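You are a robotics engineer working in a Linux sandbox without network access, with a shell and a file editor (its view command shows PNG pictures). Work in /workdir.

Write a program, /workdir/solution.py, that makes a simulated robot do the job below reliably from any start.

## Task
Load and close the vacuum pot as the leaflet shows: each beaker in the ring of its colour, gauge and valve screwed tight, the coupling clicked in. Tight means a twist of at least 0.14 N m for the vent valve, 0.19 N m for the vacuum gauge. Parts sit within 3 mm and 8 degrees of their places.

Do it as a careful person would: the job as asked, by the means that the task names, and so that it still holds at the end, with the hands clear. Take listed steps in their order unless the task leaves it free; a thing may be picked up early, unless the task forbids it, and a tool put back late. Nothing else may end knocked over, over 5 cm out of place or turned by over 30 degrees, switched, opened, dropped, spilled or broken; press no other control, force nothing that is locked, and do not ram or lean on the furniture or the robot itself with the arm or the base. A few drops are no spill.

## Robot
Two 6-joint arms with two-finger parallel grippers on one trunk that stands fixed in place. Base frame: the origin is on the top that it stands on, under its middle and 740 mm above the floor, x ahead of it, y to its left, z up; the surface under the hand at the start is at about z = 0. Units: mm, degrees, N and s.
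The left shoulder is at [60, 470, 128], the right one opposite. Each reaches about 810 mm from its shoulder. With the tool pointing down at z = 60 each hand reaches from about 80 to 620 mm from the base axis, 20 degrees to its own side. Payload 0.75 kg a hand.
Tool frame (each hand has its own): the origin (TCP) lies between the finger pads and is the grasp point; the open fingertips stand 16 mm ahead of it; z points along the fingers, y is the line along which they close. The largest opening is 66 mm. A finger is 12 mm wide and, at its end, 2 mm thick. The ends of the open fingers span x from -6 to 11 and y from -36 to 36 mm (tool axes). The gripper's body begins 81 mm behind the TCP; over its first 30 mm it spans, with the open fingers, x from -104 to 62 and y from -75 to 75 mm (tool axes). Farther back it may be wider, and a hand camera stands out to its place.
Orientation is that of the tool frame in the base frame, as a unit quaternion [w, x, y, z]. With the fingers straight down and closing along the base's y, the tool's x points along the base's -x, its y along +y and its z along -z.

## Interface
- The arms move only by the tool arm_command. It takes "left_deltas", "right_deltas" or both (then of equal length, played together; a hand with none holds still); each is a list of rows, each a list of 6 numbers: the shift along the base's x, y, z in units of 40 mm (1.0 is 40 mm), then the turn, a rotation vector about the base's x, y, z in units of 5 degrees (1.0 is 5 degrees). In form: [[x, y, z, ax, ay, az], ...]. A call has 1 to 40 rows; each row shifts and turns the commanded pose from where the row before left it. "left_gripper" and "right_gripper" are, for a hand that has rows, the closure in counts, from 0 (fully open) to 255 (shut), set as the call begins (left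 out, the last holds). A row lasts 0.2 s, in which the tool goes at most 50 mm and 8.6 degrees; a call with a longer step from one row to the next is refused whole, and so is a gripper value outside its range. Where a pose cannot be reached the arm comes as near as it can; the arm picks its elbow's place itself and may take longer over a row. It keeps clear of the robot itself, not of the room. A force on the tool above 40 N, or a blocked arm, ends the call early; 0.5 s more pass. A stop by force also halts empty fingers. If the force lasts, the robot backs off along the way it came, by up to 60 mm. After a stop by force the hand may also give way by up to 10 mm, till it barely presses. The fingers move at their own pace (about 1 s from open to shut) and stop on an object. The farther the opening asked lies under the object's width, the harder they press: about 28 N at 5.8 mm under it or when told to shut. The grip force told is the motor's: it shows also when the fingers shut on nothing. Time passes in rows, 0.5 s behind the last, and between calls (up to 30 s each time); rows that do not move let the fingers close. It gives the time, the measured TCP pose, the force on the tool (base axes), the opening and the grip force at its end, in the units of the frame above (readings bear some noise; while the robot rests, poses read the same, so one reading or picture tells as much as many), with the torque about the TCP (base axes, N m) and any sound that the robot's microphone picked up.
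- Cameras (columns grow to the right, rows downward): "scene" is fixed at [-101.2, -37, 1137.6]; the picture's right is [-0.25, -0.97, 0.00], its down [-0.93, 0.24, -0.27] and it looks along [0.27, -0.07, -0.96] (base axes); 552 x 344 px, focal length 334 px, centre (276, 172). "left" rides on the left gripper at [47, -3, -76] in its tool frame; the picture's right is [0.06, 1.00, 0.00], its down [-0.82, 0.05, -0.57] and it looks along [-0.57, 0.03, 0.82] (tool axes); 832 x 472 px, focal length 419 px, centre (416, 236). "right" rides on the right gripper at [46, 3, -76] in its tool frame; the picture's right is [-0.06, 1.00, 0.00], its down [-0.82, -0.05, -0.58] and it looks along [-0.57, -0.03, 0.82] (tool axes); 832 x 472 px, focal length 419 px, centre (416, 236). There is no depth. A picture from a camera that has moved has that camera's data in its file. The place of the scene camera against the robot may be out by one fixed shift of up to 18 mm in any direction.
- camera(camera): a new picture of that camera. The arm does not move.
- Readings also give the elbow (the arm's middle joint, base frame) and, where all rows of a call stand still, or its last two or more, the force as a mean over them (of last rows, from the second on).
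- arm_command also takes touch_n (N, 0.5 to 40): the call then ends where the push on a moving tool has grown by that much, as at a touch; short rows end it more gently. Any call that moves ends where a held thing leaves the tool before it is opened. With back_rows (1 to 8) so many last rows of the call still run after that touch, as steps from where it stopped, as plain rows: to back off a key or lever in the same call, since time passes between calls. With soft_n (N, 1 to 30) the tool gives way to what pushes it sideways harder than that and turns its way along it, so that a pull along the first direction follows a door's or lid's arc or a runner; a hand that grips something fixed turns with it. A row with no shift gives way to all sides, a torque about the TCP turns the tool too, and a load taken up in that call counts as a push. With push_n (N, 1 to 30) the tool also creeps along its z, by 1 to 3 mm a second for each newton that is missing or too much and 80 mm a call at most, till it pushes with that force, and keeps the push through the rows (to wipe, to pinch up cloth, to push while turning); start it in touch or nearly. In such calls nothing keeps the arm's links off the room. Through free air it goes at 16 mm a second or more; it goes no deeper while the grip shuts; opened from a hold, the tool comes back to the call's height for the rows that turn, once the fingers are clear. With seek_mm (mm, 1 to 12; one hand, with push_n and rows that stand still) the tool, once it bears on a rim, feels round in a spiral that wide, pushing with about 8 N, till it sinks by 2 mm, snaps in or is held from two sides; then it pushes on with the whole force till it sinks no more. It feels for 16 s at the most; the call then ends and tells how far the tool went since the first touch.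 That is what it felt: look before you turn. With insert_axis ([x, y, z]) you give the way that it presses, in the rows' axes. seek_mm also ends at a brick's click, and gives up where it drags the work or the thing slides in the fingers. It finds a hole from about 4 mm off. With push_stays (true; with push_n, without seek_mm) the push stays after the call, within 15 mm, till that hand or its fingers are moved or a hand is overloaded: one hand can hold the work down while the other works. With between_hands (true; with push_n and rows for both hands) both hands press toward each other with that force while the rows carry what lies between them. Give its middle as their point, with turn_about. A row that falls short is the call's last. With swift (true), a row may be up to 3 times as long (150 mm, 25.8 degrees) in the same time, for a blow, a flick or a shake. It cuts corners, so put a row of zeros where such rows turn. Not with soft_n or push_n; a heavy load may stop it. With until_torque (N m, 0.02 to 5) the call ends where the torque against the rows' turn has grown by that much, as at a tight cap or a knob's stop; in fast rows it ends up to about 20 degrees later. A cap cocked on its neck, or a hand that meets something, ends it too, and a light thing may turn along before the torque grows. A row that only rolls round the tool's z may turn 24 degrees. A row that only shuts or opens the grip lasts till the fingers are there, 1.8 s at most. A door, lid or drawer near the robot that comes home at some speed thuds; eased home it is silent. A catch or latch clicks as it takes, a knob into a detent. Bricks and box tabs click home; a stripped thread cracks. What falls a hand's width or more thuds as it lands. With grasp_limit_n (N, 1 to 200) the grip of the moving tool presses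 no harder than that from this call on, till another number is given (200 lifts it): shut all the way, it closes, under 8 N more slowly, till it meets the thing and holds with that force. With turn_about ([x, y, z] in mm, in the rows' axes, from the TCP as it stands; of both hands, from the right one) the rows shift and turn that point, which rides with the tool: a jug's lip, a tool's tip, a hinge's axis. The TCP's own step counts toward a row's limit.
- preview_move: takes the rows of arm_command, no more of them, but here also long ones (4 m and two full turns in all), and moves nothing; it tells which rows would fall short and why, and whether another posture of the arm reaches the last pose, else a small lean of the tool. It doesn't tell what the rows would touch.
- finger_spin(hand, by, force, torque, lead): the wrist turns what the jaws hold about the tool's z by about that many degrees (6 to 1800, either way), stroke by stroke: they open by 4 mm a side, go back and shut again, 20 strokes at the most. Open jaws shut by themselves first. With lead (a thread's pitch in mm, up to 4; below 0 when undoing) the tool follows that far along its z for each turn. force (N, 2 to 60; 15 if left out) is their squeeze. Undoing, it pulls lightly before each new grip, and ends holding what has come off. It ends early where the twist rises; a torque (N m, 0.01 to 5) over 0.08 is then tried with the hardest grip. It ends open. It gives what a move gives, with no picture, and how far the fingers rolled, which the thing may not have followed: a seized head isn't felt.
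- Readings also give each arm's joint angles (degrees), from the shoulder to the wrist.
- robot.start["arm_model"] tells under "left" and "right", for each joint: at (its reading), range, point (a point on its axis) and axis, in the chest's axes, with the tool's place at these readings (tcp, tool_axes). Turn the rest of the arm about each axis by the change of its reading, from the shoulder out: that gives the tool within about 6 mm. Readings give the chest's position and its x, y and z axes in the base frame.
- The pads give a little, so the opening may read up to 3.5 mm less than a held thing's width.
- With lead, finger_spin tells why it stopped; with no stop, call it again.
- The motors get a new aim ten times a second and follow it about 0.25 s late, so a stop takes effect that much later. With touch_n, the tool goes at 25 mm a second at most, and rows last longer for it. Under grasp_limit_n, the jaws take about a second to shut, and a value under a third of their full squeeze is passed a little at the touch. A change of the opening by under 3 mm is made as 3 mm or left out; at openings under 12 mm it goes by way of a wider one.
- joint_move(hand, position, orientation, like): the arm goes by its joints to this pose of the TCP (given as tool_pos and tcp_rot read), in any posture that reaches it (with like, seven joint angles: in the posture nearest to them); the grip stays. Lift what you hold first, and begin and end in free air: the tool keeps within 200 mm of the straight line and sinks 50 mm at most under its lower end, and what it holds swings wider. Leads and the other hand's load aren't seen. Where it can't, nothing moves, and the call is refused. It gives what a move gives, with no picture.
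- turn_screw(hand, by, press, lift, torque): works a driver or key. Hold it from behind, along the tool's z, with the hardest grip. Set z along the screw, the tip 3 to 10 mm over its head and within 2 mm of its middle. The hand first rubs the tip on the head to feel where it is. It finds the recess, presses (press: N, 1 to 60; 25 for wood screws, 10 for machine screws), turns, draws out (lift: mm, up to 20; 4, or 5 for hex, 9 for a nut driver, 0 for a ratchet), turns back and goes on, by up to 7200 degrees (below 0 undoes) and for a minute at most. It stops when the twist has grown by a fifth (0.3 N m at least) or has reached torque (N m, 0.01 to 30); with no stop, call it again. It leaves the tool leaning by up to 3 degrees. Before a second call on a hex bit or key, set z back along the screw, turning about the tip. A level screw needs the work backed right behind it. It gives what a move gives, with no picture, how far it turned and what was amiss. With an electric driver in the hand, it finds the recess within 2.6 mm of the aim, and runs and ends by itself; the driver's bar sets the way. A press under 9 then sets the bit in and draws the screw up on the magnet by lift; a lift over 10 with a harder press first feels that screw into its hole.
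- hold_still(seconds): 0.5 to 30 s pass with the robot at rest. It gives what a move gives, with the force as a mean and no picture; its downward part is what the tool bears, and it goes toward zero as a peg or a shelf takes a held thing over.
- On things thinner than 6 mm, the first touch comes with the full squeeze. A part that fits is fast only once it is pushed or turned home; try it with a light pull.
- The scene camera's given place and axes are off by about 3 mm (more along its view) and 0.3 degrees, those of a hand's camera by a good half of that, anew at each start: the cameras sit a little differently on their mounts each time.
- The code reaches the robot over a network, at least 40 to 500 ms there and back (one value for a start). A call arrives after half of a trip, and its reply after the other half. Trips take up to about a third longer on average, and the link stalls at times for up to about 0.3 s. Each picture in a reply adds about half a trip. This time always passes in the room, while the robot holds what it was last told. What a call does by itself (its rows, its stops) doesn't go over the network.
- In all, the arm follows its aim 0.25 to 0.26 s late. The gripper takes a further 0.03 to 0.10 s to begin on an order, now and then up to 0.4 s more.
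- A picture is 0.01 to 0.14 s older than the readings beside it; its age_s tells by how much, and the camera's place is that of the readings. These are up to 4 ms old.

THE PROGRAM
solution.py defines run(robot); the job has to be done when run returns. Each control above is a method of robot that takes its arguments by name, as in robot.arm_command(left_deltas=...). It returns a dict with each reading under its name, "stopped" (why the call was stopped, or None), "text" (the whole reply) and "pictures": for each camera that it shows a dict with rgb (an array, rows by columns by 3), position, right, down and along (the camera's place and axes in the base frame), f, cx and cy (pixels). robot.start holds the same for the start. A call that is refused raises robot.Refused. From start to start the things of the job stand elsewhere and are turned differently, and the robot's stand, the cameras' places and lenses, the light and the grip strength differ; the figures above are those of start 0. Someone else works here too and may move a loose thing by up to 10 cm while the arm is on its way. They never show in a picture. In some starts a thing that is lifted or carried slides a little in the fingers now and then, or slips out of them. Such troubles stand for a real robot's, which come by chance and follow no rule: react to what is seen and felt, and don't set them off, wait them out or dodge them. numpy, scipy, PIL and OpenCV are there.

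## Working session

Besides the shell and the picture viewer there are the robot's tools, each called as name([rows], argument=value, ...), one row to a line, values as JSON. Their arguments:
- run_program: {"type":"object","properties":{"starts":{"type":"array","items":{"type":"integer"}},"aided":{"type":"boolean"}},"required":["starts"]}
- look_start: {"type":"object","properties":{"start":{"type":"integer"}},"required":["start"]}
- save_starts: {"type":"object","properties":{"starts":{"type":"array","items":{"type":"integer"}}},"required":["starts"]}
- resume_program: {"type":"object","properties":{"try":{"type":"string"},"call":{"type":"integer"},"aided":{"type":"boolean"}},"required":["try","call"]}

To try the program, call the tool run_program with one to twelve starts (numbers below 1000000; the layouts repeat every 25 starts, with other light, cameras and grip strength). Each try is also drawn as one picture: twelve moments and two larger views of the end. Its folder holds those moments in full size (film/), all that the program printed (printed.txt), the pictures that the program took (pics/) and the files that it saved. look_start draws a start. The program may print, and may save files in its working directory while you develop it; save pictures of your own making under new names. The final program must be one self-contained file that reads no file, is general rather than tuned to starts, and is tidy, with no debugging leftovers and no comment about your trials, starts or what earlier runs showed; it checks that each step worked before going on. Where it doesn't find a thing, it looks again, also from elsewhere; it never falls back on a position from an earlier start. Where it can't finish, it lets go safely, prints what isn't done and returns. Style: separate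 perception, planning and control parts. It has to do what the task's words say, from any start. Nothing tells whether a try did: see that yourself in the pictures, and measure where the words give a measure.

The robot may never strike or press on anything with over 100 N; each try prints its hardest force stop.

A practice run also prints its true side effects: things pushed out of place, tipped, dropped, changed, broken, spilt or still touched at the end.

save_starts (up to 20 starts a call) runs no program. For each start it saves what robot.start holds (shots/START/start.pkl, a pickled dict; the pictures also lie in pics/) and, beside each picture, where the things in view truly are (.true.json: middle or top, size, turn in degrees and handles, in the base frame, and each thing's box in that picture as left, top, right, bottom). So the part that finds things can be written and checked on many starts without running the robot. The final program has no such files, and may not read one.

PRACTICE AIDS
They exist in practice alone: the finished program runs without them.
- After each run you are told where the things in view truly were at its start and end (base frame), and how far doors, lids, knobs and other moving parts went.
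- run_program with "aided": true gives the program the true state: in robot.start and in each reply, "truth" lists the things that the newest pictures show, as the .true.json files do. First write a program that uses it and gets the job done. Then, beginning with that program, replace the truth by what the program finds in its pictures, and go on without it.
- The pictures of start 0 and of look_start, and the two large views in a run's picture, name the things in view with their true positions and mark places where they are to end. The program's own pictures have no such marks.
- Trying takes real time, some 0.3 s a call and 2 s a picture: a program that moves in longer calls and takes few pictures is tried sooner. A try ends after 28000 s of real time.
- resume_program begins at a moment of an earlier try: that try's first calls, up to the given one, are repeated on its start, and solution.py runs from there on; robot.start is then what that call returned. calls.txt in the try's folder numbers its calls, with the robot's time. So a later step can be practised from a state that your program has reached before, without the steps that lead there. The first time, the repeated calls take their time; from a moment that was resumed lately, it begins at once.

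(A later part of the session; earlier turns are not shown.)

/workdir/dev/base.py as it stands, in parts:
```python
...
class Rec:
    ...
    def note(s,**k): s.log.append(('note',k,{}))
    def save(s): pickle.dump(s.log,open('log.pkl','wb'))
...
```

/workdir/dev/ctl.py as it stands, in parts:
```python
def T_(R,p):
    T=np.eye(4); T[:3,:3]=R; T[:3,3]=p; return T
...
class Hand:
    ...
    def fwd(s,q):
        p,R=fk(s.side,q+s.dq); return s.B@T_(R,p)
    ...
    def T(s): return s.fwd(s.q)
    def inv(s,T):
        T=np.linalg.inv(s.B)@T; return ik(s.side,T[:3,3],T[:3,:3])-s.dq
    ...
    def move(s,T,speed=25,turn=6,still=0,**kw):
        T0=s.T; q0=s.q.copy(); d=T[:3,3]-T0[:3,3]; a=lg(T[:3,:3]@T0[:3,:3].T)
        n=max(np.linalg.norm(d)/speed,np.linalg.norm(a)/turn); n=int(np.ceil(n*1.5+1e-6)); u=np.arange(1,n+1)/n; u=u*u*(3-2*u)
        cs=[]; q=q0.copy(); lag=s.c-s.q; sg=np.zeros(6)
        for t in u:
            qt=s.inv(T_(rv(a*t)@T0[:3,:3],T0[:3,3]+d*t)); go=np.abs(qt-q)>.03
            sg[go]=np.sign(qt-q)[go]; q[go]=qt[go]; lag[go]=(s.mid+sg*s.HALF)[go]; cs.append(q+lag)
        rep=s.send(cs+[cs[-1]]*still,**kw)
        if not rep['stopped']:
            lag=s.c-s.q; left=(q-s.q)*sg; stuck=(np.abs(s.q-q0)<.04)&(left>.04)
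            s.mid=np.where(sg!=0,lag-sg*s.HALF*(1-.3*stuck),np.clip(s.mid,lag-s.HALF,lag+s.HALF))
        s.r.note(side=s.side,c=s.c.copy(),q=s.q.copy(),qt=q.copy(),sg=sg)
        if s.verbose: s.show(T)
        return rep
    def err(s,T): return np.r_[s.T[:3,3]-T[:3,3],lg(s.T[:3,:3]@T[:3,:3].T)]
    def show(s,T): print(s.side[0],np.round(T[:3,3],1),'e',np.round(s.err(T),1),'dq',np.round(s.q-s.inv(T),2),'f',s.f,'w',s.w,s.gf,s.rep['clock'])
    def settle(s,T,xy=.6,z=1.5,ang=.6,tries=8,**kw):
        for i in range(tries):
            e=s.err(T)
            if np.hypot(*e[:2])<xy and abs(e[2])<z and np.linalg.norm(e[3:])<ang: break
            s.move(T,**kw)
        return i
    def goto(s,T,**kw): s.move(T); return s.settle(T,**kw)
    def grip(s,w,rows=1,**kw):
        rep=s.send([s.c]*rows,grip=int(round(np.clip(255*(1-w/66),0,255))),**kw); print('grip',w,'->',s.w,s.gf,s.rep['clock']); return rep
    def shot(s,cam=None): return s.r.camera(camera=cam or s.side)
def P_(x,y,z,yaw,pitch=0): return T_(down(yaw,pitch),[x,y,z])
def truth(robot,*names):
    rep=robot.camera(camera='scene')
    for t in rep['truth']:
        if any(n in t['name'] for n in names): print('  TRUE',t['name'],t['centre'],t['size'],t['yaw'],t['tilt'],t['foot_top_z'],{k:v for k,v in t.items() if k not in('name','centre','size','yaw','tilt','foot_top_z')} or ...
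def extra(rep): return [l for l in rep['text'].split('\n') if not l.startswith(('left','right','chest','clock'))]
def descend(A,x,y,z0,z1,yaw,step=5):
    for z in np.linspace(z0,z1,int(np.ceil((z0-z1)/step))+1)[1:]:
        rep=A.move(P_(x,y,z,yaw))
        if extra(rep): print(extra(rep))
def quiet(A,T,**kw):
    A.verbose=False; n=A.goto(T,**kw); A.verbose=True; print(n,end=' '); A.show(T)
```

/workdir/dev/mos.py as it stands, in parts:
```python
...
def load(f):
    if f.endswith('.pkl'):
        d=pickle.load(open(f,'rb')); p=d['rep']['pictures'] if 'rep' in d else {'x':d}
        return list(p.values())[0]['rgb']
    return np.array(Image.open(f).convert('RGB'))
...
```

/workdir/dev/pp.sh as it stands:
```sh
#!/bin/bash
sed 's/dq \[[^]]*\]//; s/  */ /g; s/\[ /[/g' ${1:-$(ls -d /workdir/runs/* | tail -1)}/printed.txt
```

```bash
cd /workdir && cat dev/ba.py dev/an7.py dev/vis.py dev/mos.py
```

```text
from vis import *
MASK={s:np.load(f'/workdir/dev/mask_{s}.npy')>0 for s in ('left','right')}
def C_(x,y,z,r,n=None):
    n=n or int(max(16,min(160,r*2.2)))
    a=np.linspace(0,2*np.pi,n,endpoint=False)
    return np.c_[x+r*np.cos(a),y+r*np.sin(a),np.full(n,z)],np.c_[-np.sin(a),np.cos(a),0*a]
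def L_(a,b,st=4):
    a=np.array(a,float);b=np.array(b,float);n=max(3,int(np.linalg.norm(b-a)/st)); t=(np.arange(n)+.5)/n
    return a+t[:,None]*(b-a),np.tile((b-a)/np.linalg.norm(b-a),(n,1))
def rect(x,y,z,hx,hy,st=5):
    c=[(x-hx,y-hy,z),(x+hx,y-hy,z),(x+hx,y+hy,z),(x-hx,y+hy,z)]
    r=[L_(c[i],c[(i+1)%4],st) for i in range(4)]
    return np.vstack([a for a,b in r]),np.vstack([b for a,b in r])
def hidden(X,C,solids):
    # solids: (x,y,rin,rout,z0,z1)
    h=np.zeros(len(X),bool); D=C-X
    for x,y,ri,ro,z0,z1 in solids:
        t0=np.maximum((z0+.3-X[:,2])/D[:,2],0); t1=(z1-.3-X[:,2])/D[:,2]
        P=X[:,:2]-[x,y]; d=D[:,:2]
        tm=np.clip(-(P*d).sum(1)/((d*d).sum(1)+1e-9),t0,np.maximum(t0,t1))
        r=lambda t:np.linalg.norm(P+t[:,None]*d,axis=1)
        h|=(t1>t0)&(r(tm)<ro-.2)&(np.maximum(r(t0),r(t1))>ri+.2)
    return h
def prep(s):
    im=np.sqrt(s['rgb'].astype(np.float32)+8)
    im=cv2.GaussianBlur(im,(0,0),0.7)
    s['gx']=cv2.Sobel(im,cv2.CV_32F,1,0,ksize=3)/8; s['gy']=cv2.Sobel(im,cv2.CV_32F,0,1,ksize=3)/8
def samp(im,u): 
    sh=u.shape[:-1]; u=u.reshape(-1,2).astype(np.float32); n=len(u); m=-(-n//1000)*1000
    U=np.zeros((m,2),np.float32);U[:n]=u
    r=cv2.remap(im,U.reshape(-1,1000,2),None,cv2.INTER_LINEAR)
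    return r.reshape(m,-1)[:n].reshape(sh+(-1,))
def vispts(s,X,T,C,Rc):
    u,d=proj(X,C,Rc); u2,_=proj(X+0.05*T,C,Rc); t=u2-u; t/=np.linalg.norm(t,axis=1)[:,None]+1e-12
    ok=(d>20)&(u[:,0]>3)&(u[:,0]<828)&(u[:,1]>3)&(u[:,1]<468)
    ii=np.where(ok)[0]; ok[ii]=~MASK[s['side']][u[ii,1].astype(int),u[ii,0].astype(int)]
    return u,np.c_[t[:,1],-t[:,0]],ok
def resp(s,u,n):
    gx=samp(s['gx'],u); gy=samp(s['gy'],u)
    a=np.linalg.norm(gx*n[...,:1]+gy*n[...,1:],axis=-1); b=np.linalg.norm(gx*n[...,1:]-gy*n[...,:1],axis=-1)
    return a,b
def coarse(s,X,T,C,Rc,W=48,st=2):
    u,n,ok=vispts(s,X,T,C,Rc); 
    gx,gy=s['gx'],s['gy']; maps=[]
    for k in range(12):
        a=k*np.pi/12; A=np.linalg.norm(gx*np.cos(a)+gy*np.sin(a),axis=2); B=np.linalg.norm(gx*np.sin(a)-gy*np.cos(a),axis=2)
        m=np.clip(A-2*B,0,0.5); m[MASK[s['side']]]=0; maps.append(cv2.GaussianBlur(cv2.dilate(m,np.ones((3,3))),(0,0),1.5))
    maps=np.array(maps); best=(-1,)
    g=np.arange(-W,W+1,st)
    for a in g:
      Rs=[Rc@rv([np.degrees(a/418.7),np.degrees(b/418.7),0]) for b in g]
      for R in Rs:
        v,_=proj(X[ok],C,R); v=np.round(v).astype(int); k=np.round(np.arctan2(n[ok,1],n[ok,0])/np.pi*12).astype(int)%12
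        i=(v[:,0]>=0)&(v[:,0]<832)&(v[:,1]>=0)&(v[:,1]<472)
        sc=maps[k[i],v[i,1],v[i,0]].sum()
        if sc>best[0]: best=(sc,R)
    return best[1]
def measure(s,X,T,C,Rc,W):
    u,n,ok=vispts(s,X,T,C,Rc); u=u[ok];n=n[ok]
    t=np.arange(-W,W+.01,.5); a,b=resp(s,u[:,None]+t[None,:,None]*n[:,None],n[:,None])
    g=a*(a>1.5*b); pk=np.zeros_like(g); pk[:,1:-1]=np.minimum(g[:,1:-1],0.6)*((a[:,1:-1]>=a[:,2:])&(a[:,1:-1]>a[:,:-2]))
    k=np.clip(np.argmax(pk*np.exp(-.5*(t/(W*.6))**2),1),1,len(t)-2); i=np.arange(len(u))
    y0,y1,y2=a[i,k-1],a[i,k],a[i,k+1]; off=t[k]+.25*(y0-y2)/np.minimum(y0-2*y1+y2,-1e-6)
    good=pk[i,k]>0.08; idx=np.where(ok)[0][good]
    return idx,(u+off[:,None]*n)[good],n[good],np.minimum(pk[i,k][good]/.3,1)
def fitpose(s,X,T,C,Rc,sol,Ws=(12,9,6,4,3,2.5),C0=None,R0=None,sp=8,sr=3):
    C0=C if C0 is None else C0; R0=Rc if R0 is None else R0
    for W in Ws:
        v=~hidden(X,C,sol); Xv=X[v]; idx,m,n,w=measure(s,Xv,T[v],C,Rc,W); P=Xv[idx]
        for it in range(4):
            r=((proj(P,C,Rc)[0]-m)*n).sum(1); J=[]
            for k in range(6):
                e=np.eye(6)[k]*.01; J.append((((proj(P,C+e[:3],rv(e[3:])@Rc)[0]-m)*n).sum(1)-r)/.01)
            J=np.array(J).T; sg=W/5; ww=w/(1+(r/sg)**2)/sg**2/4
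            Pr=np.diag([1/sp**2]*3+[1/sr**2]*3); x=np.r_[C-C0,lg(Rc@R0.T)]
            H=J.T@(J*ww[:,None])+Pr; d=-np.linalg.solve(H,J.T@(ww*r)+Pr@x)
            C=C+d[:3]; Rc=rv(d[3:])@Rc
    return C,Rc,H,(np.mean(np.abs(r)<0.7),len(r),np.median(np.abs(r)))
def stack(cs): return np.vstack([c[0] for c in cs]),np.vstack([c[1] for c in cs])
def profile(S,x,y,rs,zs,sol=(),dmax=400):
    acc=np.zeros((len(zs),len(rs))); cnt=np.zeros_like(acc)+1e-9
    a=np.linspace(0,2*np.pi,48,endpoint=False)
    Z,Rr,A=np.meshgrid(zs,rs,a,indexing='ij'); X=np.c_[x+(Rr*np.cos(A)).ravel(),y+(Rr*np.sin(A)).ravel(),Z.ravel()]; T=np.c_[-np.sin(A).ravel(),np.cos(A).ravel(),0*A.ravel()]
    for s in S:
        if np.linalg.norm(s['Ct']-[x,y,np.mean(zs)])>dmax: continue
        u,n,ok=vispts(s,X,T,s['Ct'],s['Rt'])
        if not ok.any(): continue
        ok&=~hidden(X,s['Ct'],sol); v=np.zeros(len(X))
        if not ok.any(): continue
        p,q=resp(s,u[ok],n[ok]); v[ok]=np.sqrt(np.clip(p-q,0,1))
        acc+=v.reshape(Z.shape).sum(2); cnt+=ok.reshape(Z.shape).sum(2)
    return acc/(cnt+20)
def showprof(m,rs,zs,px=8,title=''):
    k=px*(rs[1]-rs[0]); im=cv2.resize(((m/m.max())**2*255).astype(np.uint8)[::-1],None,fx=k,fy=k,interpolation=cv2.INTER_LINEAR); im=cv2.applyColorMap(im,cv2.COLORMAP_INFERNO)
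    for r in np.arange(np.ceil(rs[0]/5)*5,rs[-1],5): cv2.putText(im,'%d'%r,(int((r-rs[0])*px),im.shape[0]-2),0,.35,(255,255,255))
    for z in np.arange(np.ceil(zs[0]/5)*5,zs[-1],5): cv2.putText(im,'%d'%z,(0,int((zs[-1]-z)*px)+4),0,.35,(255,255,255))
    mx=cv2.dilate(m,np.ones((7,7))); pk=sorted([(round(m[i,j],2),round(float(rs[j]),2),round(float(zs[i]),2)) for i,j in zip(*np.where((m==mx)&(m>.45*m.max())))],reverse=True)[:12]
    print(title,[tuple(float(x) for x in p) for p in pk])
    return im
def tile(ims,f='/workdir/pics/v.png'):
    h=max(i.shape[0] for i in ims); cv2.imwrite(f,np.hstack([np.pad(i,((0,h-i.shape[0]),(0,6),(0,0))) for i in ims]))
from scipy.optimize import least_squares
def gtau(side,q,load=0):
    p,R,F=fk(side,q,True); o=[f[0] for f in F]
    ms=[(1,.79,o[1]+.75*(o[2]-o[1])),(2,.74,o[2]+.63*(o[3]-o[2])),(5,.8,o[3]+R@[15,0,85]),(5,load,p)]
    return np.array([sum(np.cross((c-F[j][0])/1000,[0,0,-9.81*m])@F[j][1] for k,m,c in ms if k>=j) for j in range(6)])
def nomMount(S,side):
    ss=[s for s in S if s['side']==side]
    return np.mean([s['R'].T@(s['C']-s['p']) for s in ss],0),orth(np.mean([s['R'].T@s['Rc'] for s in ss],0))
def setq(S):
    for side in('left','right'):
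        if not any(s['side']==side for s in S): continue
        t,M=nomMount(S,side)
        for s in S:
            if s['side']==side:
                s['mt'],s['mR']=t,M; R=s['Rc']@M.T; s['q']=ik(side,s['C']-R@t,R); s['tau']=gtau(side,s['q'])
def model(x,s):
    q=s['q']+x[:6]+x[12:18]*s['tau']+x[18:24]*np.tanh(s['tau']/.05)
    p,R=fk(s['side'],q)
    if len(x)>24:
        o=np.array([60,-470*SG[s['side']],0]); B=rv([x[27],x[28],0]); p=o+B@(p-o)+x[24:27]; R=B@R
    return p+R@(s['mt']+x[6:9]),R@rv(x[9:12])@s['mR']
def fitkin(ss,sig):
    sig=np.array(sig,float)
    Ls=[np.linalg.cholesky(np.linalg.inv(np.linalg.inv(s['H'])*4+np.diag([.3**2]*3+[.05**2]*3))).T for s in ss]
    def res(x,raw=False):
        out=[]
        for s,L in zip(ss,Ls):
            C,R=model(x*sig,s); e=np.r_[C-s['Ct'],lg(R@s['Rt'].T)]
            if raw: out.append(e); continue
            e=L@e; n=np.linalg.norm(e); out.append(e*np.sqrt(9*np.log1p(n*n/9))/(n+1e-9))
        return np.array(out) if raw else np.r_[np.concatenate(out),x]
    r=least_squares(res,np.zeros(len(sig)))
    return r.x*sig,res(r.x,True),r.cost,np.sqrt(np.diag(np.linalg.inv(r.jac.T@r.jac)))*sig
def ortho(S,x,y,z,hx,hy,px=4,dmax=330,med=True):
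    # image: up = +x, right = -y
    a=np.arange(hx,-hx,-1/px)-.5/px; b=np.arange(hy,-hy,-1/px)-.5/px; A,B=np.meshgrid(a,b,indexing='ij'); X=np.c_[x+A.ravel(),y+B.ravel(),np.full(A.size,z)]
    acc=[]
    for s in S:
        if np.linalg.norm(s['Ct']-[x,y,z])>dmax: continue
        u,_,ok=vispts(s,X,np.tile([1.,0,0],(len(X),1)),s['Ct'],s['Rt'])
        if ok.mean()<.2: continue
        v=samp(s['rgb'],u).astype(np.float32); v[~ok]=np.nan; acc.append(v)
    im=np.nan_to_num(np.nanmean(acc,0)).reshape(A.shape+(3,)); im=np.clip(im*255/np.percentile(im,99.5),0,255).astype(np.uint8)[:,:,::-1].copy()
    for t in np.arange(-(hy//10)*10,hy,10): cv2.line(im,(int((hy-t)*px),0),(int((hy-t)*px),6),(0,255,0)); cv2.putText(im,'%d'%t,(int((hy-t)*px)-8,16),0,.33,(0,255,255))
    for t in np.arange(-(hx//10)*10,hx,10): cv2.line(im,(0,int((hx-t)*px)),(6,int((hx-t)*px)),(0,255,0)); cv2.putText(im,'%d'%t,(8,int((hx-t)*px)+3),0,.33,(0,255,255))
    return im
def load12():
    S=shots('/workdir/runs/005_start12/log.pkl'); setq(S)
    for s,(C,R,H) in zip(S,pickle.load(open('/workdir/dev/poses12.pkl','rb'))): s['Ct'],s['Rt'],s['H']=C,R,H; prep(s)
    return S
from ba import *
import os
S=load12()
P=dict(ro=92,ri=82,rz=20,bri=17.3,bro=19,bz=60,blr=17,blz=48.5,go=23,gi=20.5,gz=57,goz=57,vr=12.5,vz=56,vb=3.7,cr=4.5,cz=63,cbr=9,cbz=47,
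 pr=75.5,pz=12.7,rr=30.4,rro=22,rri=18,rrz=22,po=7.5,poz=66,lr=93,lz=33,lz0=23,bx=11,by=75,lbz=52,py=61,pro=10,pri=5.7,pgi=7.5,fl=93,fz=68,li=78,lz1=74,lo=80,bot=78,botz=6,kw=4,kr=69,kz=46,nw=5.5,nr=66.5,bd=0,bdz=8)
if os.path.exists('dev/dims.pkl'): P.update(pickle.load(open('dev/dims.pkl','rb')))
FIX=dict(rz=20,bz=60,poz=66,lbz=52,lz1=74,cz=63); P.update(FIX); K=[k for k in P if k not in FIX]
def build(P):
    g=type('g',(),P); cs={}
    cs['lb']=rect(150,255,g.bdz,160+g.bd,150+g.bd,4.87); cs['bb']=rect(150,-275,g.bdz,160+g.bd,130+g.bd,4.87); cs['ro']=C_(200,-275,g.rz,g.ro,150); cs['ri']=C_(200,-275,g.rz,g.ri,150)
    for a in(-1,1):
        for b in(-1,1):
            cs['bri%d%d'%(a,b)]=C_(200+36*a,-275+36*b,g.bz,g.bri,30); cs['bro%d%d'%(a,b)]=C_(200+36*a,-275+36*b,g.bz,g.bro,30)
            if a>0: cs['bl%d'%b]=C_(236,-275+36*b,g.blz,g.blr,30)
            cs['rro%d%d'%(a,b)]=C_(72+a*g.rr,187+b*g.rr,g.rrz,g.rro,40); cs['rri%d%d'%(a,b)]=C_(72+a*g.rr,187+b*g.rr,g.rrz,g.rri,40)
        cs['po%d'%a]=C_(210,305+a*g.py,g.lbz,g.pro,30); cs['pi%d'%a]=C_(210,305+a*g.py,g.lbz,g.pri,20)
        cs['bx%d'%a]=L_((210+a*g.bx,305-70,g.lbz),(210+a*g.bx,305+70,g.lbz),4.1); cs['by%d'%a]=L_((200,305+a*g.by,g.lbz),(220,305+a*g.by,g.lbz),3)
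        cs['k%d'%a]=L_((250,-20+a*g.kw,g.kz),(257,-20+a*g.kw,g.kz),1.1); cs['n%d'%a]=L_((140,187+a*g.nw,g.pz),(146,187+a*g.nw,g.pz),1.1)
    cs['kf']=L_((180+g.kr,-23,g.kz),(180+g.kr,-17,g.kz),1.1);cs['nf']=L_((72+g.nr,183,g.pz),(72+g.nr,191,g.pz),1.1)
    cs['pgo']=C_(210,305,g.lbz,g.pro,30); cs['pgi']=C_(210,305,g.lbz,g.pgi,24)
    cs['go']=C_(35,-265,g.goz,g.go,40); cs['gi']=C_(35,-265,g.gz,g.gi,40); cs['v']=C_(35,-190,g.vz,g.vr,24); cs['vb']=C_(35,-190,57,g.vb,12); cs['c']=C_(35,-340,g.cz,g.cr,14); cs['cb']=C_(35,-340,g.cbz,g.cbr,20)
    cs['pl']=C_(72,187,g.pz,g.pr,140); cs['post']=C_(72,187,g.poz,g.po,20); cs['lid']=C_(210,305,g.lz,g.lr,140)
    cs['fl']=C_(180,-20,g.fz,g.fl,150); cs['li']=C_(180,-20,g.lz1,g.li,150); cs['bot']=C_(180,-20,g.botz,g.bot,100)
    return cs
sol=[(180,-20,78.5,80,0,74),(180,-20,78.5,93,64,67.5),(72,187,0,7,8,65),(60,470,0,110,0,80),(60,-470,0,110,0,80),(35,-265,0,23,40,56),(35,-340,0,4,40,62)]+[(200+a,-275+b,0,16,8,48) for a in(-36,36) for b in(-36,36)]
for it,W in enumerate([4,3,2.5,2.5,2,2]):
    if it%2==0:
      for side in('right','left'):
        ss=[s for s in S if s['side']==side]
        x,e,c,sd=fitkin(ss,[2]*6+[1.5]*3+[.2]*3+[0,.3,.3,2,2,2]+[0,0,0,.5,.5,.5]+[3,3,3,.3,.3]); print(side,round(c),np.round(x,2),np.round(np.median(np.abs(e),0),2))
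        for s in ss: s['Cm'],s['Rm']=model(x,s)
    cs=build(P); X,T=stack(list(cs.values())); lab=np.concatenate([[k]*len(v[0]) for k,v in cs.items()])
    dX=np.array([(stack(list(build({**P,k:P[k]+.01}).values()))[0]-X)/.01 for k in K])
    n=len(K)+4; H=np.zeros((n+6*len(S),)*2); b=np.zeros(len(H)); H[:n,:n]=np.diag([1.]*len(K)+[1e-2,1e-2,1e-2,1e-2]); st={}
    for i,s in enumerate(S):
        C,R=s['Ct'],s['Rt']; v=np.where(~hidden(X,C,sol))[0]; idx,m,nn,w=measure(s,X[v],T[v],C,R,W); idx=v[idx]; Q=X[idx]
        f=lambda Q,C,R:((proj(Q,C,R)[0]-m)*nn).sum(1); r=f(Q,C,R)
        Jc=np.array([(f(Q,C+e[:3],rv(e[3:])@R)-r)/.01 for e in np.eye(6)*.01]).T
        Jp=-np.einsum('ni,kni->nk',Jc[:,:3],dX[:,idx]); J=np.c_[Jp,np.zeros((len(r),4)),Jc]
        sg=W/5; ww=w/(1+(r/sg)**2)/sg**2/4; ii=np.r_[np.arange(n),n+6*i+np.arange(6)]
        H[np.ix_(ii,ii)]+=J.T@(J*ww[:,None]); b[ii]+=J.T@(ww*r); s['H']=Jc.T@(Jc*ww[:,None])+np.eye(6)*.01
        Pr=np.diag([1/2.**2]*3+[1/.5**2]*3); H[np.ix_(ii[n:],ii[n:])]+=Pr; b[ii[n:]]+=Pr@np.r_[C-s['Cm'],lg(R@s['Rm'].T)]
        s['r']=(m,nn,r)
        for l,e in zip(lab[idx],r): st.setdefault(l,[]).append(e)
    d=-np.linalg.solve(H,b)*1.3
    for k,e in zip(K,d): P[k]+=e
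    for i,s in enumerate(S): e=d[n+6*i:n+6*i+6]; s['Ct']=s['Ct']+e[:3]; s['Rt']=rv(e[3:])@s['Rt']
print({k:round(float(v),1) for k,v in P.items()})
0 and print({str(k):(len(v),round(float(np.median(v)),1),round(float(np.median(np.abs(v))),2)) for k,v in st.items()})
m=np.vstack([s['r'][0] for s in S]); nn=np.vstack([s['r'][1] for s in S]); r=np.concatenate([s['r'][2] for s in S]); u=(m-[415.5,235.5])/418.7; ok=np.abs(r)<1
print('distortion',np.linalg.lstsq(np.c_[nn,(u*nn).sum(1),(u*nn).sum(1)*(u*u).sum(1)][ok],r[ok],rcond=None)[0])
pickle.dump(P,open('dev/dims.pkl','wb')); pickle.dump([(s['Ct'],s['Rt'],s['H']) for s in S],open('dev/poses12.pkl','wb'))
import sys; sys.path.insert(0,'/workdir/dev')
from base import *
import cv2
def shots(f):
    log=pickle.load(open(f,'rb')); out=[]; last=log[0][2]; tgt=None; qs={}
    for n,k,rep in log:
        if n=='note' and 'target' in k: tgt=k['target']
        if 'left_tool_pos' in rep: prev=last; last=rep
        if n=='camera' and k['camera']!='scene':
            s=k['camera']; p=rep['pictures'][s]
            out.append(dict(side=s,rgb=p['rgb'],C=np.array(p['position']),Rc=orth(np.array([p['right'],p['down'],p['along']]).T),f=p['f'],rep=last,prev=prev,tgt=tgt,truth=rep.get('truth'),p=np.array(last[s+'_tool_pos']),R=q2R(last[s+'_tcp_rot'])))
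    return out
def orth(M): u,_,v=np.linalg.svd(M); return u@v
def proj(X,C,Rc,f=418.7,cx=415.5,cy=235.5):
    Y=(X-C)@Rc; return np.c_[cx+f*Y[:,0]/Y[:,2],cy+f*Y[:,1]/Y[:,2]],Y[:,2]
def circ(x,y,z,r,n=90):
    a=np.linspace(0,2*np.pi,n,endpoint=False); return np.c_[x+r*np.cos(a),y+r*np.sin(a),np.full(n,z)]
def draw(im,X,C,Rc,col=(0,255,0),sc=1):
    u,d=proj(X,C,Rc)
    for (a,b),z in zip((u+0.5)*sc-0.5,d):
        if z>10 and abs(a)<5000 and abs(b)<5000: cv2.circle(im,(int(a*16),int(b*16)),12,col,-1,cv2.LINE_AA,4)
def mosaic(ims,cols,f='/workdir/pics/v.png',sc=1,rot=True):
    ims=[cv2.resize(i[::-1,::-1] if rot else i,None,fx=sc,fy=sc,interpolation=cv2.INTER_AREA) for i in ims]
    while len(ims)%cols: ims.append(np.zeros_like(ims[0]))
    cv2.imwrite(f,np.vstack([np.hstack(ims[i:i+cols]) for i in range(0,len(ims),cols)])[:,:,::-1])
import sys,pickle,numpy as np
from PIL import Image, ImageDraw
def load(f):
    if f.endswith('.pkl'):
        d=pickle.load(open(f,'rb')); p=d['rep']['pictures'] if 'rep' in d else {'x':d}
        return list(p.values())[0]['rgb']
    return np.array(Image.open(f).convert('RGB'))
if __name__=='__main__':
    out,cols,sc=sys.argv[1],int(sys.argv[2]),float(sys.argv[3])
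    ims=[]
    for f in sys.argv[4:]:
        im=Image.fromarray(load(f))
        if im.size==(832,472): im=im.rotate(180)
        im=im.resize((int(832*sc),int(472*sc)),Image.LANCZOS)
        ImageDraw.Draw(im).text((3,3),f.split('/')[-1],fill=(255,255,0))
        ims.append(np.array(im))
    while len(ims)%cols: ims.append(np.zeros_like(ims[0]))
    Image.fromarray(np.vstack([np.hstack(ims[i:i+cols]) for i in range(0,len(ims),cols)])).save(out)
```

View /workdir/start0/pics/000_scene.png

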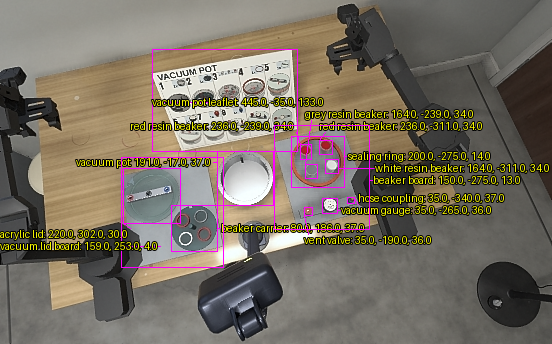

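```bash
cd /workdir && sed -n 120,135p runs/009_start12/calls.txt; dev/pp.sh | grep -n "TRUE" | sed -n 1,30p | cut -c1-200; python3 - <<'E'
import pickle
log=pickle.load(open('runs/009_start12/log.pkl','rb'))
i=0
for n,k,rep in log:
    if n in('note','start'): continue
    i+=1
    if 126<=i<=134: print(i,n,rep.get('clock'),rep.get('right_tool_pos'),k.get('right_gripper'),k.get('camera'))
E
```

```text
120 171.1 s arm_command
121 172.0 s arm_command
122 173.1 s arm_command
123 174.1 s arm_command
124 174.3 s camera
125 174.6 s camera
126 175.7 s arm_command
127 176.7 s arm_command
128 177.6 s arm_command
129 178.6 s arm_command
130 180.7 s arm_command
131 182.4 s arm_command
132 182.6 s camera
133 184.7 s arm_command
134 190.7 s arm_command
135 191.7 s arm_command
12: TRUE beaker carrier [72.0, 186.0, 131.0] [151.0, 151.0, 58.0] -90.0 0 [102.0, 161.0] 
26: TRUE vacuum pot [180.0, -20.0, 37.0] [186.0, 186.0, 74.0] -90.0 0 [0.0, 74.0] 
27: TRUE beaker carrier [181.0, -21.0, 37.0] [151.0, 151.0, 58.0] -90.0 0 [8.0, 66.0] 
28: TRUE vacuum pot leaflet [430.0, -40.0, 133.0] [420.0, 193.0, 265.0] -89.0 0 [0.0, 265.0] 
48: TRUE beaker carrier [181.0, -21.0, 37.0] [151.0, 151.0, 58.0] -90.0 0 [8.0, 66.0] 
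49: TRUE red resin beaker [236.0, -311.0, 34.0] [36.0, 38.0, 52.0] -90.0 0 [8.0, 60.0] 
50: TRUE red resin beaker [211.0, 11.0, 38.0] [36.0, 38.0, 52.0] -89.0 0 [12.0, 64.0] 
51: TRUE grey resin beaker [164.0, -239.0, 34.0] [36.0, 38.0, 52.0] -90.0 0 [8.0, 60.0] 
52: TRUE white resin beaker [164.0, -311.0, 34.0] [36.0, 38.0, 52.0] -90.0 0 [8.0, 60.0] 
53: TRUE beaker board [150.0, -275.0, 13.0] [260.0, 320.0, 25.0] -90.0 0 [0.0, 25.0] 
77: TRUE beaker carrier [181.0, -21.0, 37.0] [151.0, 151.0, 58.0] -90.0 0 [8.0, 66.0] 
78: TRUE red resin beaker [236.0, -311.0, 34.0] [36.0, 38.0, 52.0] -90.0 0 [8.0, 60.0] 
79: TRUE red resin beaker [211.0, 11.0, 38.0] [36.0, 38.0, 52.0] -89.0 0 [12.0, 64.0] 
80: TRUE grey resin beaker [212.0, -51.0, 38.0] [36.0, 38.0, 52.0] 92.0 0 [12.0, 64.0] 
81: TRUE white resin beaker [164.0, -311.0, 34.0] [36.0, 38.0, 52.0] -90.0 0 [8.0, 60.0] 
82: TRUE beaker board [150.0, -275.0, 13.0] [260.0, 320.0, 25.0] -90.0 0 [0.0, 25.0] 
98: TRUE beaker carrier [180.0, -20.0, 37.0] [151.0, 151.0, 58.0] -90.0 0 [8.0, 66.0] 
99: TRUE red resin beaker [210.0, 11.0, 38.0] [36.0, 38.0, 52.0] -89.0 0 [12.0, 64.0] 
100: TRUE grey resin beaker [211.0, -51.0, 38.0] [36.0, 38.0, 52.0] 92.0 0 [12.0, 64.0] 
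101: TRUE white resin beaker [149.0, 11.0, 38.0] [36.0, 38.0, 52.0] 0.0 0 [12.0, 64.0] 
102: TRUE beaker board [150.0, -275.0, 13.0] [260.0, 320.0, 25.0] -90.0 0 [0.0, 25.0] 
126: TRUE beaker carrier [108.0, 74.0, 37.0] [151.0, 151.0, 58.0] -142.0 0 [8.0, 66.0] 
127: TRUE red resin beaker [220.0, -285.0, 34.0] [36.0, 38.0, 52.0] -70.0 0 [8.0, 60.0] 
128: TRUE red resin beaker [150.0, 69.0, 38.0] [36.0, 38.0, 52.0] -141.0 0 [12.0, 64.0] 
129: TRUE grey resin beaker [103.0, 31.0, 38.0] [36.0, 38.0, 52.0] 39.0 0 [12.0, 64.0] 
130: TRUE white resin beaker [113.0, 116.0, 38.0] [36.0, 38.0, 52.0] -52.0 0 [12.0, 64.0] 
131: TRUE beaker board [150.0, -274.0, 13.0] [260.0, 320.0, 25.0] -90.0 0 [0.0, 25.0] 
126 arm_command 175.7 [153.3, 2.8, 79.2] None None
127 arm_command 176.7 [153.1, 4.0, 71.5] None None
128 arm_command 177.6 [153.2, 2.4, 63.4] None None
129 arm_command 178.6 [153.3, 3.0, 59.8] None None
130 arm_command 180.7 [153.3, 3.0, 59.7] 62 None
131 arm_command 182.4 [150.9, 4.2, 121.5] None None
132 camera None None None scene
133 arm_command 184.7 [150.7, 4.3, 121.9] 46 None
134 arm_command 190.7 [200.3, -182.0, 116.6] None None
```

```bash
cd /workdir && python3 - <<'E'
s=open('dev/ctl.py').read()
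old=s[s.index("        T0=s.T; q0=s.q.copy(); d="):s.index("            sg[go]=")]
new='''        T0=s.T; q0=s.q.copy(); d=T[:3,3]-T0[:3,3]; q1=s.inv(T); a=q1-q0
        assert abs(q1[5])<172 and abs(q1[3])<172 and q1[4]<125, q1
        n=max(np.linalg.norm(d)/speed,np.abs(a).max()/turn); n=int(np.ceil(n*1.5+1e-6)); u=np.arange(1,n+1)/n; u=u*u*(3-2*u)
        cs=[]; q=q0.copy(); lag=s.c-s.q; sg=np.zeros(6)
        for t in u:
            qt=s.inv(T_(s.fwd(q0+a*t)[:3,:3],T0[:3,3]+d*t)); go=np.abs(qt-q)>.03
'''
s=s.replace(old,new)
s=s.replace("        if s.verbose: s.show(T)\n        return rep\n","        if s.verbose: s.show(T)\n        assert rep['stopped'] or kw or np.linalg.norm(s.err(T)[:3])<30\n        return rep\n")
s+='''def truth(robot,*names):
    rep=robot.camera(camera='scene')
    for t in rep['truth']:
        if any(n in t['name'] for n in names) and 'leaflet' not in t['name'] and 'board' not in t['name']: print('  TRUE',t['name'],t['centre'],t['size'],t['yaw'],t['tilt'],t['foot_top_z'],{k:v for k,v in t.items() if k not in('name','centre','size','yaw','tilt','foot_top_z')} or '')
def extra(rep): return [l for l in rep['text'].split('\\n') if not l.startswith(('left','right','chest','clock'))]
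def descend(A,x,y,z0,z1,yaw,step=5):
    for z in np.linspace(z0,z1,int(np.ceil((z0-z1)/step))+1)[1:]:
        rep=A.move(P_(x,y,z,yaw))
        if extra(rep): print(extra(rep))
def quiet(A,T,**kw):
    A.verbose=False; n=A.goto(T,**kw); A.verbose=True; print(n,end=' '); A.show(T)
'''
open('dev/ctl.py','w').write(s)
E
cat > dev/e6.py <<'E'
def run(robot):
    robot=Rec(robot); L=Hand(robot,'left'); R=Hand(robot,'right')
    def both(n): robot.note(target=n); L.shot(); R.shot()
    try:
        for (bx,by),(a,b) in [((236,-311),(-1,-1))]:
            y0=135; y1=45
            R.grip(54); quiet(R,P_(bx,by,100,y0)); descend(R,bx,by,100,56,y0,15); R.settle(P_(bx,by,56,y0))
            R.grip(0,5,grasp_limit_n=15); R.move(P_(bx,by,150,y0)); x,y=180+30.4*a,-20+30.4*b
            R.move(P_(x,y,150,y1)); quiet(R,P_(x,y,82,y1)); both('beaker'); descend(R,x,y,82,58,y1,6); R.grip(50,3); R.move(P_(x,y,130,y1)); truth(robot,'beaker')
        R.grip(30); quiet(R,P_(287,-275,80,90)); robot.note(target='ring0'); R.shot(); descend(R,287,-275,80,29,90,10); R.settle(P_(287,-275,29,90),z=.6); R.grip(0,4,grasp_limit_n=200); R.shot(); R.move(P_(287,-275,130,90)); truth(robot,'ring'); R.shot()
        quiet(R,P_(267,-20,120,90)); both('ring'); truth(robot,'ring'); descend(R,267,-20,120,90,90,5); both('ring'); truth(robot,'ring','pot'); R.grip(20,3); R.move(P_(267,-20,150,90)); truth(robot,'ring','pot'); both('ring')
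        R.move(P_(165,-230,125,86,30)); R.grip(66); both('ring')
        L.move(P_(210,305,150,-90)); L.grip(44); quiet(L,P_(210,305,90,-90)); robot.note(target='lid0'); L.shot(); descend(L,210,305,90,52,-90,10); L.settle(P_(210,305,52,-90)); L.shot()
        L.grip(0,4); L.show(P_(210,305,52,-90)); L.shot(); L.move(P_(210,305,100,-90)); L.move(P_(210,305,170,-90)); truth(robot,'lid'); L.shot()
        quiet(L,P_(180,-20,160,-90)); both('lid'); truth(robot,'lid'); descend(L,180,-20,160,135,-90,8); L.settle(P_(180,-20,135,-90)); both('lid'); truth(robot,'lid')
        descend(L,180,-20,135,109,-90,6); both('lid'); truth(robot,'lid','ring','pot'); L.grip(44,3); L.move(P_(180,-20,200,-90)); truth(robot,'lid','ring','pot'); both('lid'); L.move(P_(150,190,175,-82,30)); L.grip(66); both('lid')
    finally: robot.save()
E
cat dev/base.py dev/ctl.py dev/e6.py > solution.py
```

```text
(no output)
```

resume_program(try="009_start12", call=131, aided=true)

```text
start 12: the program ran to its end; ended at 351 s after 147 calls; force stops 0; side effects: none; picture: runs/010_start12/film.png
truly, at the start (base frame, mm): vacuum pot middle [180.0, -20.0, 37.0], turned -90.0 degrees; beaker carrier middle [72.0, 187.0, 37.0], turned -90.0 degrees; red resin beaker middle [236.0, -311.0, 34.0], turned -90.0 degrees; red resin beaker middle [236.0, -239.0, 34.0], turned -90.0 degrees; grey resin beaker middle [164.0, -239.0, 34.0], turned -90.0 degrees; white resin beaker middle [164.0, -311.0, 34.0], turned -90.0 degrees; sealing ring middle [200.0, -275.0, 14.0], turned -90.0 degrees; acrylic lid middle [210.0, 305.0, 30.0], turned -90.0 degrees; vacuum gauge middle [35.0, -265.0, 36.0], turned -90.0 degrees; vent valve middle [35.0, -190.0, 36.0], turned -90.0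 degrees; hose coupling middle [35.0, -340.0, 37.0], turned -90.0 degrees; beaker board middle [150.0, -275.0, 13.0], turned -90.0 degrees; vacuum lid board middle [150.0, 255.0, 4.0], turned -90.0 degrees
truly, at the end (base frame, mm): vacuum pot middle [180.0, -20.0, 37.0], turned -90.0 degrees; beaker carrier middle [180.0, -20.0, 37.0], turned -90.0 degrees; red resin beaker middle [151.0, -52.0, 38.0], turned -180.0 degrees; red resin beaker middle [210.0, 11.0, 38.0], turned -89.0 degrees; grey resin beaker middle [211.0, -50.0, 38.0], turned 92.0 degrees; white resin beaker middle [149.0, 11.0, 38.0], turned 0.0 degrees; sealing ring middle [180.0, -26.0, 79.0], turned -85.0 degrees; acrylic lid middle [181.0, -21.0, 94.0], turned -90.0 degrees; vacuum gauge middle [35.0, -265.0, 36.0], turned -90.0 degrees; vent valve middle [35.0, -190.0, 36.0], turned -90.0 degrees; hose coupling middle [35.0, -340.0, 37.0], turned -90.0 degrees; beaker board middle [150.0, -275.0, 13.0], turned -90.0 degrees; vacuum lid board middle [150.0, 255.0, 4.0], turned -90.0 degrees; vacuum pot leaflet middle [430.0, -40.0, 133.0], turned -89.0 degrees
. -20. 135.] e [ 0.8  0.6 -0.7 -0.  -0.1 -0.1] dq [-0.08 -0.11  0.31 -0.07 -0.23 -0.18] f [-1.3  8.3 -4.7] w 21.9 32.5 326.9
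l [180. -20. 135.] e [-0.8  0.5 -0.8  0.1 -0.  -0.2] dq [ 0.1  -0.05  0.24 -0.05 -0.08 -0.05] f [-3.3 18.  -9.8] w 21.9 32.6 327.8
l [180. -20. 135.] e [-0.4 -0.5  0.1 -0.  -0.1  0.1] dq [ 0.07  0.05 -0.09 -0.04 -0.    0.15] f [ -4.3  19.7 -10.1] w 21.9 32.6 328.8
l [180. -20. 135.] e [-0.6  0.1 -0.5  0.1  0.2  0.1] dq [-0.    0.06  0.    0.17  0.07  0.05] f [  2.9 -14.1  -3. ] w 21.9 33.6 329.7
l [180. -20. 135.] e [ 0.7  0.5 -0.   0.1  0.2  0.2] dq [-0.15  0.05 -0.08  0.15  0.19  0.03] f [ -2.9   7.2 -10.7] w 21.9 33.7 330.8
l [180. -20. 135.] e [ 2.   0.4  0.1  0.1 -0.2  0.1] dq [-0.14  0.05 -0.09 -0.22  0.09 -0.05] f [ 1.6 -7.  -5.5] w 21.9 33.3 331.7
l [180. -20. 135.] e [-0.1 -0.2  0.4  0.  -0.1 -0. ] dq [ 0.07  0.03 -0.13 -0.14  0.08  0.06] f [  4.2 -15.5  -4.2] w 21.9 33.4 332.7
  TRUE acrylic lid [181.0, -21.0, 115.0] [186.0, 186.0, 44.0] -90.0 0 [92.0, 137.0] 
l [180.  -20.  129.8] e [-1.1 -0.1 -0.1 -0.1  0.  -0. ] dq [ 0.1  -0.11  0.19  0.06 -0.18  0.05] f [ 1.4 -9.  -1.4] w 21.9 32.7 334.6
l [180.  -20.  124.6] e [-0.4 -0.7  1.7 -0.4 -0.   0.1] dq [ 0.03 -0.24  0.09  0.09 -0.26  0.15] f [  0.  -13.6   2.3] w 21.9 33.1 335.6
l [180.  -20.  119.4] e [-0.3 -0.6  2.8 -0.5 -0.  -0.3] dq [ 0.02 -0.37  0.1   0.1  -0.25 -0.25] f [  0.  -11.4   3.5] w 21.8 33.3 336.5
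l [180.  -20.  114.2] e [-0.3 -1.1  7.4 -0.7 -0.1 -0.3] dq [ 0.04 -0.52 -0.54  0.06  0.37 -0.24] f [ 0.2 -9.1 10.9] w 21.9 33.4 337.5
l [180. -20. 109.] e [-0.1 -2.1 11.6 -1.4 -0.2 -0.2] dq [ 0.03 -0.98 -0.56  0.08  0.15 -0.16] f [  1.4 -11.6  20. ] w 21.8 32.6 338.4
  TRUE vacuum pot [180.0, -20.0, 37.0] [186.0, 186.0, 74.0] -90.0 0 [0.0, 74.0] 
  TRUE sealing ring [180.0, -26.0, 79.0] [184.0, 184.0, 12.0] -85.0 2 [69.0, 88.0] 
  TRUE acrylic lid [181.0, -22.0, 99.0] [186.0, 186.0, 44.0] -90.0 6 [68.0, 131.0] 
grip 44 -> 43.2 0.1 341.2
l [180. -20. 200.] e [  2.7   0.1 -16.4   2.1  -0.1   0.5] dq [-0.06  1.56  0.52 -0.62 -0.05  0.36] f [-4.7 19.5 -6.3] w 43.5 0.1 343.1
  TRUE vacuum pot [180.0, -20.0, 37.0] [186.0, 186.0, 74.0] -90.0 0 [0.0, 74.0] 
  TRUE sealing ring [180.0, -26.0, 79.0] [184.0, 184.0, 12.0] -85.0 2 [69.0, 88.0] 
  TRUE acrylic lid [181.0, -21.0, 94.0] [186.0, 186.0, 44.0] -90.0 2 [68.0, 120.0] 
l [150. 190. 175.] e [ 0.5  1.1  2.7 -0.5  0.2  0. ] dq [-0.61 -0.55  0.01  0.85  0.23 -0.88] f [ 1.2 -8.3  2.9] w 43.5 0.1 349.1
grip 66 -> 65.6 0.1 350.5
```

```bash
cd /workdir && dev/pp.sh | cut -c1-160 | sed -n 14,75p; ls runs/010_start12/pics; python3 dev/mos.py pics/v.png 3 0.7 $(ls runs/010_start12/pics/*_{left,right}.png | sort | sed -n 3,14p)
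```

```text
grip 0 -> 34.9 13.2 206.7
r [236. -311. 150.] e [8.1 4.8 -1.7 -0.3 0.2 -0.5] f [0.4 -0.3 -7.3] w 34.9 13.3 208.7
r [149.6 -50.4 150. ] e [-2.5 4.2 -13.6 -3. -3.9 0.1] f [-1.7 -13.3 -4.2] w 34.9 13.0 215.8
7 r [149.6 -50.4 82. ] e [-0.4 -0.2 1.4 0.2 -0. -0.1] f [-1.4 -8.2 -0.6] w 34.9 12.4 225.0
r [149.6 -50.4 76. ] e [-0.5 0.1 1.6 0.2 -0.1 0.1] f [0.6 2.4 4.6] w 34.9 12.8 226.6
r [149.6 -50.4 70. ] e [-0.4 -0.1 0. 0.1 -0.1 0.1] f [0.1 1.9 4.1] w 34.9 13.2 227.6
r [149.6 -50.4 64. ] e [-0.2 -0.6 -0.3 -0.2 0.4 -0.3] f [0.1 0.8 4.1] w 34.9 12.6 228.6
r [149.6 -50.4 58. ] e [0.6 0.3 1.3 0.1 -0.2 0. ] f [2. 4.1 8.7] w 34.9 12.4 229.7
grip 50 -> 50.0 0.0 232.1
r [149.6 -50.4 130. ] e [0.7 4.2 -7.7 -0.6 0.1 0.5] f [0. -0.8 -7.7] w 50.0 0.0 233.8
 TRUE beaker carrier [180.0, -20.0, 37.0] [151.0, 151.0, 58.0] -90.0 0 [8.0, 66.0] 
 TRUE red resin beaker [151.0, -52.0, 38.0] [36.0, 38.0, 52.0] -180.0 0 [12.0, 64.0] 
 TRUE red resin beaker [210.0, 11.0, 38.0] [36.0, 38.0, 52.0] -89.0 0 [12.0, 64.0] 
 TRUE grey resin beaker [211.0, -51.0, 38.0] [36.0, 38.0, 52.0] 92.0 0 [12.0, 64.0] 
 TRUE white resin beaker [149.0, 11.0, 38.0] [36.0, 38.0, 52.0] 0.0 0 [12.0, 64.0] 
grip 30 -> 29.9 0.1 235.9
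2 r [287. -275. 80.] e [-0.1 -0.4 -0.6 -0.1 0.2 -0. ] f [-6.3 -7.4 -3.3] w 29.9 0.1 243.0
r [287. -275. 71.5] e [0.2 0.7 1.9 0.1 -0.1 -0. ] f [1.8 0.5 5.4] w 29.9 0.0 244.3
r [287. -275. 63.] e [-1. -0.7 0.1 0. -0. 0. ] f [0.6 1.8 5.3] w 29.9 0.0 245.3
r [287. -275. 54.5] e [-0.6 -0.5 0.8 0.1 -0.2 0.1] f [0.9 2.3 6.1] w 29.9 0.1 246.3
r [287. -275. 46.] e [-0.9 -0.7 -1.3 -0.1 0.1 -0.1] f [1.4 0.8 5.5] w 29.9 0.0 247.2
r [287. -275. 37.5] e [-0.4 0. 0.6 -0.1 0.1 -0.1] f [1.5 0.4 5.8] w 29.9 0.0 248.2
r [287. -275. 29.] e [-1.2 -0.5 0.7 0.1 -0. -0.2] f [0.9 1.2 5.5] w 29.9 0.1 249.1
r [287. -275. 29.] e [-0.7 -0.9 -2.3 -0.2 0.1 0.3] f [-5.6 -3.7 1.8] w 29.9 0.2 250.0
r [287. -275. 29.] e [2.3 1.4 -0. 0.1 -0.3 0. ] f [-2.4 -0.9 -7.8] w 29.9 0.0 251.0
r [287. -275. 29.] e [1.4 0.9 1.4 0.2 -0.3 0. ] f [7.8 7.7 -3.6] w 29.9 0.0 251.9
r [287. -275. 29.] e [-0.7 -0.5 0. -0. 0.2 0.1] f [-0.6 -0.4 2.7] w 29.9 0.0 252.8
r [287. -275. 29.] e [-0.7 -0.2 -0.5 0.1 0.3 0.1] f [1.7 2.3 5.8] w 29.9 0.2 253.8
r [287. -275. 29.] e [-0.4 -0.8 -0.5 -0.3 -0.1 -0. ] f [1.3 -0.2 -5.8] w 29.9 0.0 254.8
r [287. -275. 29.] e [-0.7 0.8 -0.4 0.2 0.1 -0.4] f [0.1 2.2 -5. ] w 29.9 0.0 255.7
r [287. -275. 29.] e [0.6 0.1 -0. 0.3 -0. 0.1] f [0.1 0.6 -5. ] w 29.9 0.1 256.7
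grip 0 -> 8.8 32.9 258.6
r [287. -275. 130.] e [6.6 4.5 -0.2 -0.2 -0.1 0.1] f [-0.1 -1.2 -8.3] w 8.8 32.6 261.1
 TRUE sealing ring [207.0, -278.0, 115.0] [184.0, 184.0, 12.0] -85.0 0 [108.0, 121.0] 
7 r [267. -20. 120.] e [-0.2 -0.1 0.2 -0.1 0. 0.1] f [0.6 1.4 -2.2] w 8.8 32.7 273.7
 TRUE sealing ring [181.0, -28.0, 104.0] [184.0, 184.0, 12.0] -85.0 1 [96.0, 111.0] 
r [267. -20. 115.] e [1.1 -0.5 1.3 0. -0.4 0.1] f [1.4 4.4 4.3] w 8.8 33.2 275.8
r [267. -20. 110.] e [0. -0.6 1.4 0. -0. -0.1] f [0.4 2.1 4.5] w 8.8 32.7 276.8
r [267. -20. 105.] e [-0. -0.5 0.1 0. -0. -0. ] f [1.7 3. 4.9] w 8.8 33.2 277.8
r [267. -20. 100.] e [0. -0.7 0.3 0. -0.1 -0.2] f [1.8 3. 3.5] w 8.8 32.9 278.9
r [267. -20. 95.] e [0.4 0.3 1.1 0.1 -0.1 -0.2] f [2.3 3.6 5.7] w 8.8 33.7 279.8
r [267. -20. 90.] e [0.5 0.1 3.8 0.4 -0.2 -0. ] f [4.4 8.6 17. ] w 9.0 32.8 280.8
 TRUE vacuum pot [180.0, -20.0, 37.0] [186.0, 186.0, 74.0] -90.0 0 [0.0, 74.0] 
 TRUE sealing ring [181.0, -28.0, 80.0] [184.0, 184.0, 12.0] -84.0 3 [67.0, 93.0] 
grip 20 -> 20.1 0.0 284.3
r [267. -20. 150.] e [1.4 1.8 -9.1 -0.7 0.3 0.1] f [-2.6 -5. -6.1] w 20.1 0.1 285.8
 TRUE vacuum pot [180.0, -20.0, 37.0] [186.0, 186.0, 74.0] -90.0 0 [0.0, 74.0] 
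 TRUE sealing ring [181.0, -28.0, 79.0] [184.0, 184.0, 12.0] -84.0 3 [69.0, 89.0] 
r [165. -230. 125.] e [-1.4 2.1 19. 0.9 -0.9 -1.2] f [4.4 7.7 2.7] w 20.1 0.0 292.0
grip 66 -> 65.8 0.1 294.4
l [210. 305. 150.] e [0.4 -0.4 -0.2 -0.1 0.5 0.2] f [-5.7 5. -4.8] w 66.0 0.0 297.8
grip 44 -> 44.0 0.1 299.3
1 l [210. 305. 90.] e [0.4 0.1 -0.4 -0. -0.1 -0.1] f [0.5 2.2 4.7] w 44.0 0.0 301.8
l [210. 305. 80.5] e [-1.6 -0.8 0.1 0.3 0.1 -0.1] f [1.6 0.8 6.1] w 44.0 0.1 303.1
l [210. 305. 71.] e [0. 1. -1. 0. 0.2 0.5] f [-1.7 -0.7 5.4] w 44.0 0.0 304.0
l [210. 305. 61.5] e [0.9 0.2 0.2 -0.1 -0.2 -0.1] f [1.9 0.9 6.2] w 44.0 0.1 305.0
l [210. 305. 52.] e [-0.2 0.3 0.1 0.2 0.2 -0.2] f [1. -0.4 6.6] w 44.0 0.0 305.9
grip 0 -> 21.9 32.3 308.2
l [210. 305. 52.] e [-1. 0.1 -0.9 -0. 0.4 -0.1] f [0.1 0.3 6.5] w 21.9 32.3 308.2
l [210. 305. 100.] e [-0.9 0.1 -4.7 0.3 0.2 0. ] f [1.8 -1.4 -14.3] w 21.9 32.9 309.9
l [210. 305. 170.] e [-1. 0.8 1. 0.1 0. -0.1] f [0.6 -2.4 -13. ] w 21.9 33.1 311.7
 TRUE acrylic lid [209.0, 305.0, 150.0] [186.0, 186.0, 44.0] -90.0 0 [127.0, 172.0] 
190_left.json
190_left.png
191_right.json
191_right.png
199_scene.json
199_scene.png
204_right.json
204_right.png
221_right.json
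221_right.png
224_scene.json
224_scene.png
225_right.json
225_right.png
235_left.json
235_left.png
236_right.json
236_right.png
237_scene.json
237_scene.png
244_left.json
244_left.png
245_right.json
245_right.png
246_scene.json
246_scene.png
249_scene.json
249_scene.png
250_left.json
250_left.png
251_right.json
251_right.png
254_left.json
254_left.png
255_right.json
255_right.png
261_left.json
261_left.png
266_left.json
266_left.png
268_left.json
268_left.png
271_scene.json
271_scene.png
272_left.json
272_left.png
278_left.json
278_left.png
279_right.json
279_right.png
280_scene.json
280_scene.png
292_left.json
292_left.png
293_right.json
293_right.png
294_scene.json
294_scene.png
300_left.json
300_left.png
301_right.json
301_right.png
302_scene.json
302_scene.png
305_scene.json
305_scene.png
306_left.json
306_left.png
307_right.json
307_right.png
310_left.json
310_left.png
311_right.json
311_right.png
```

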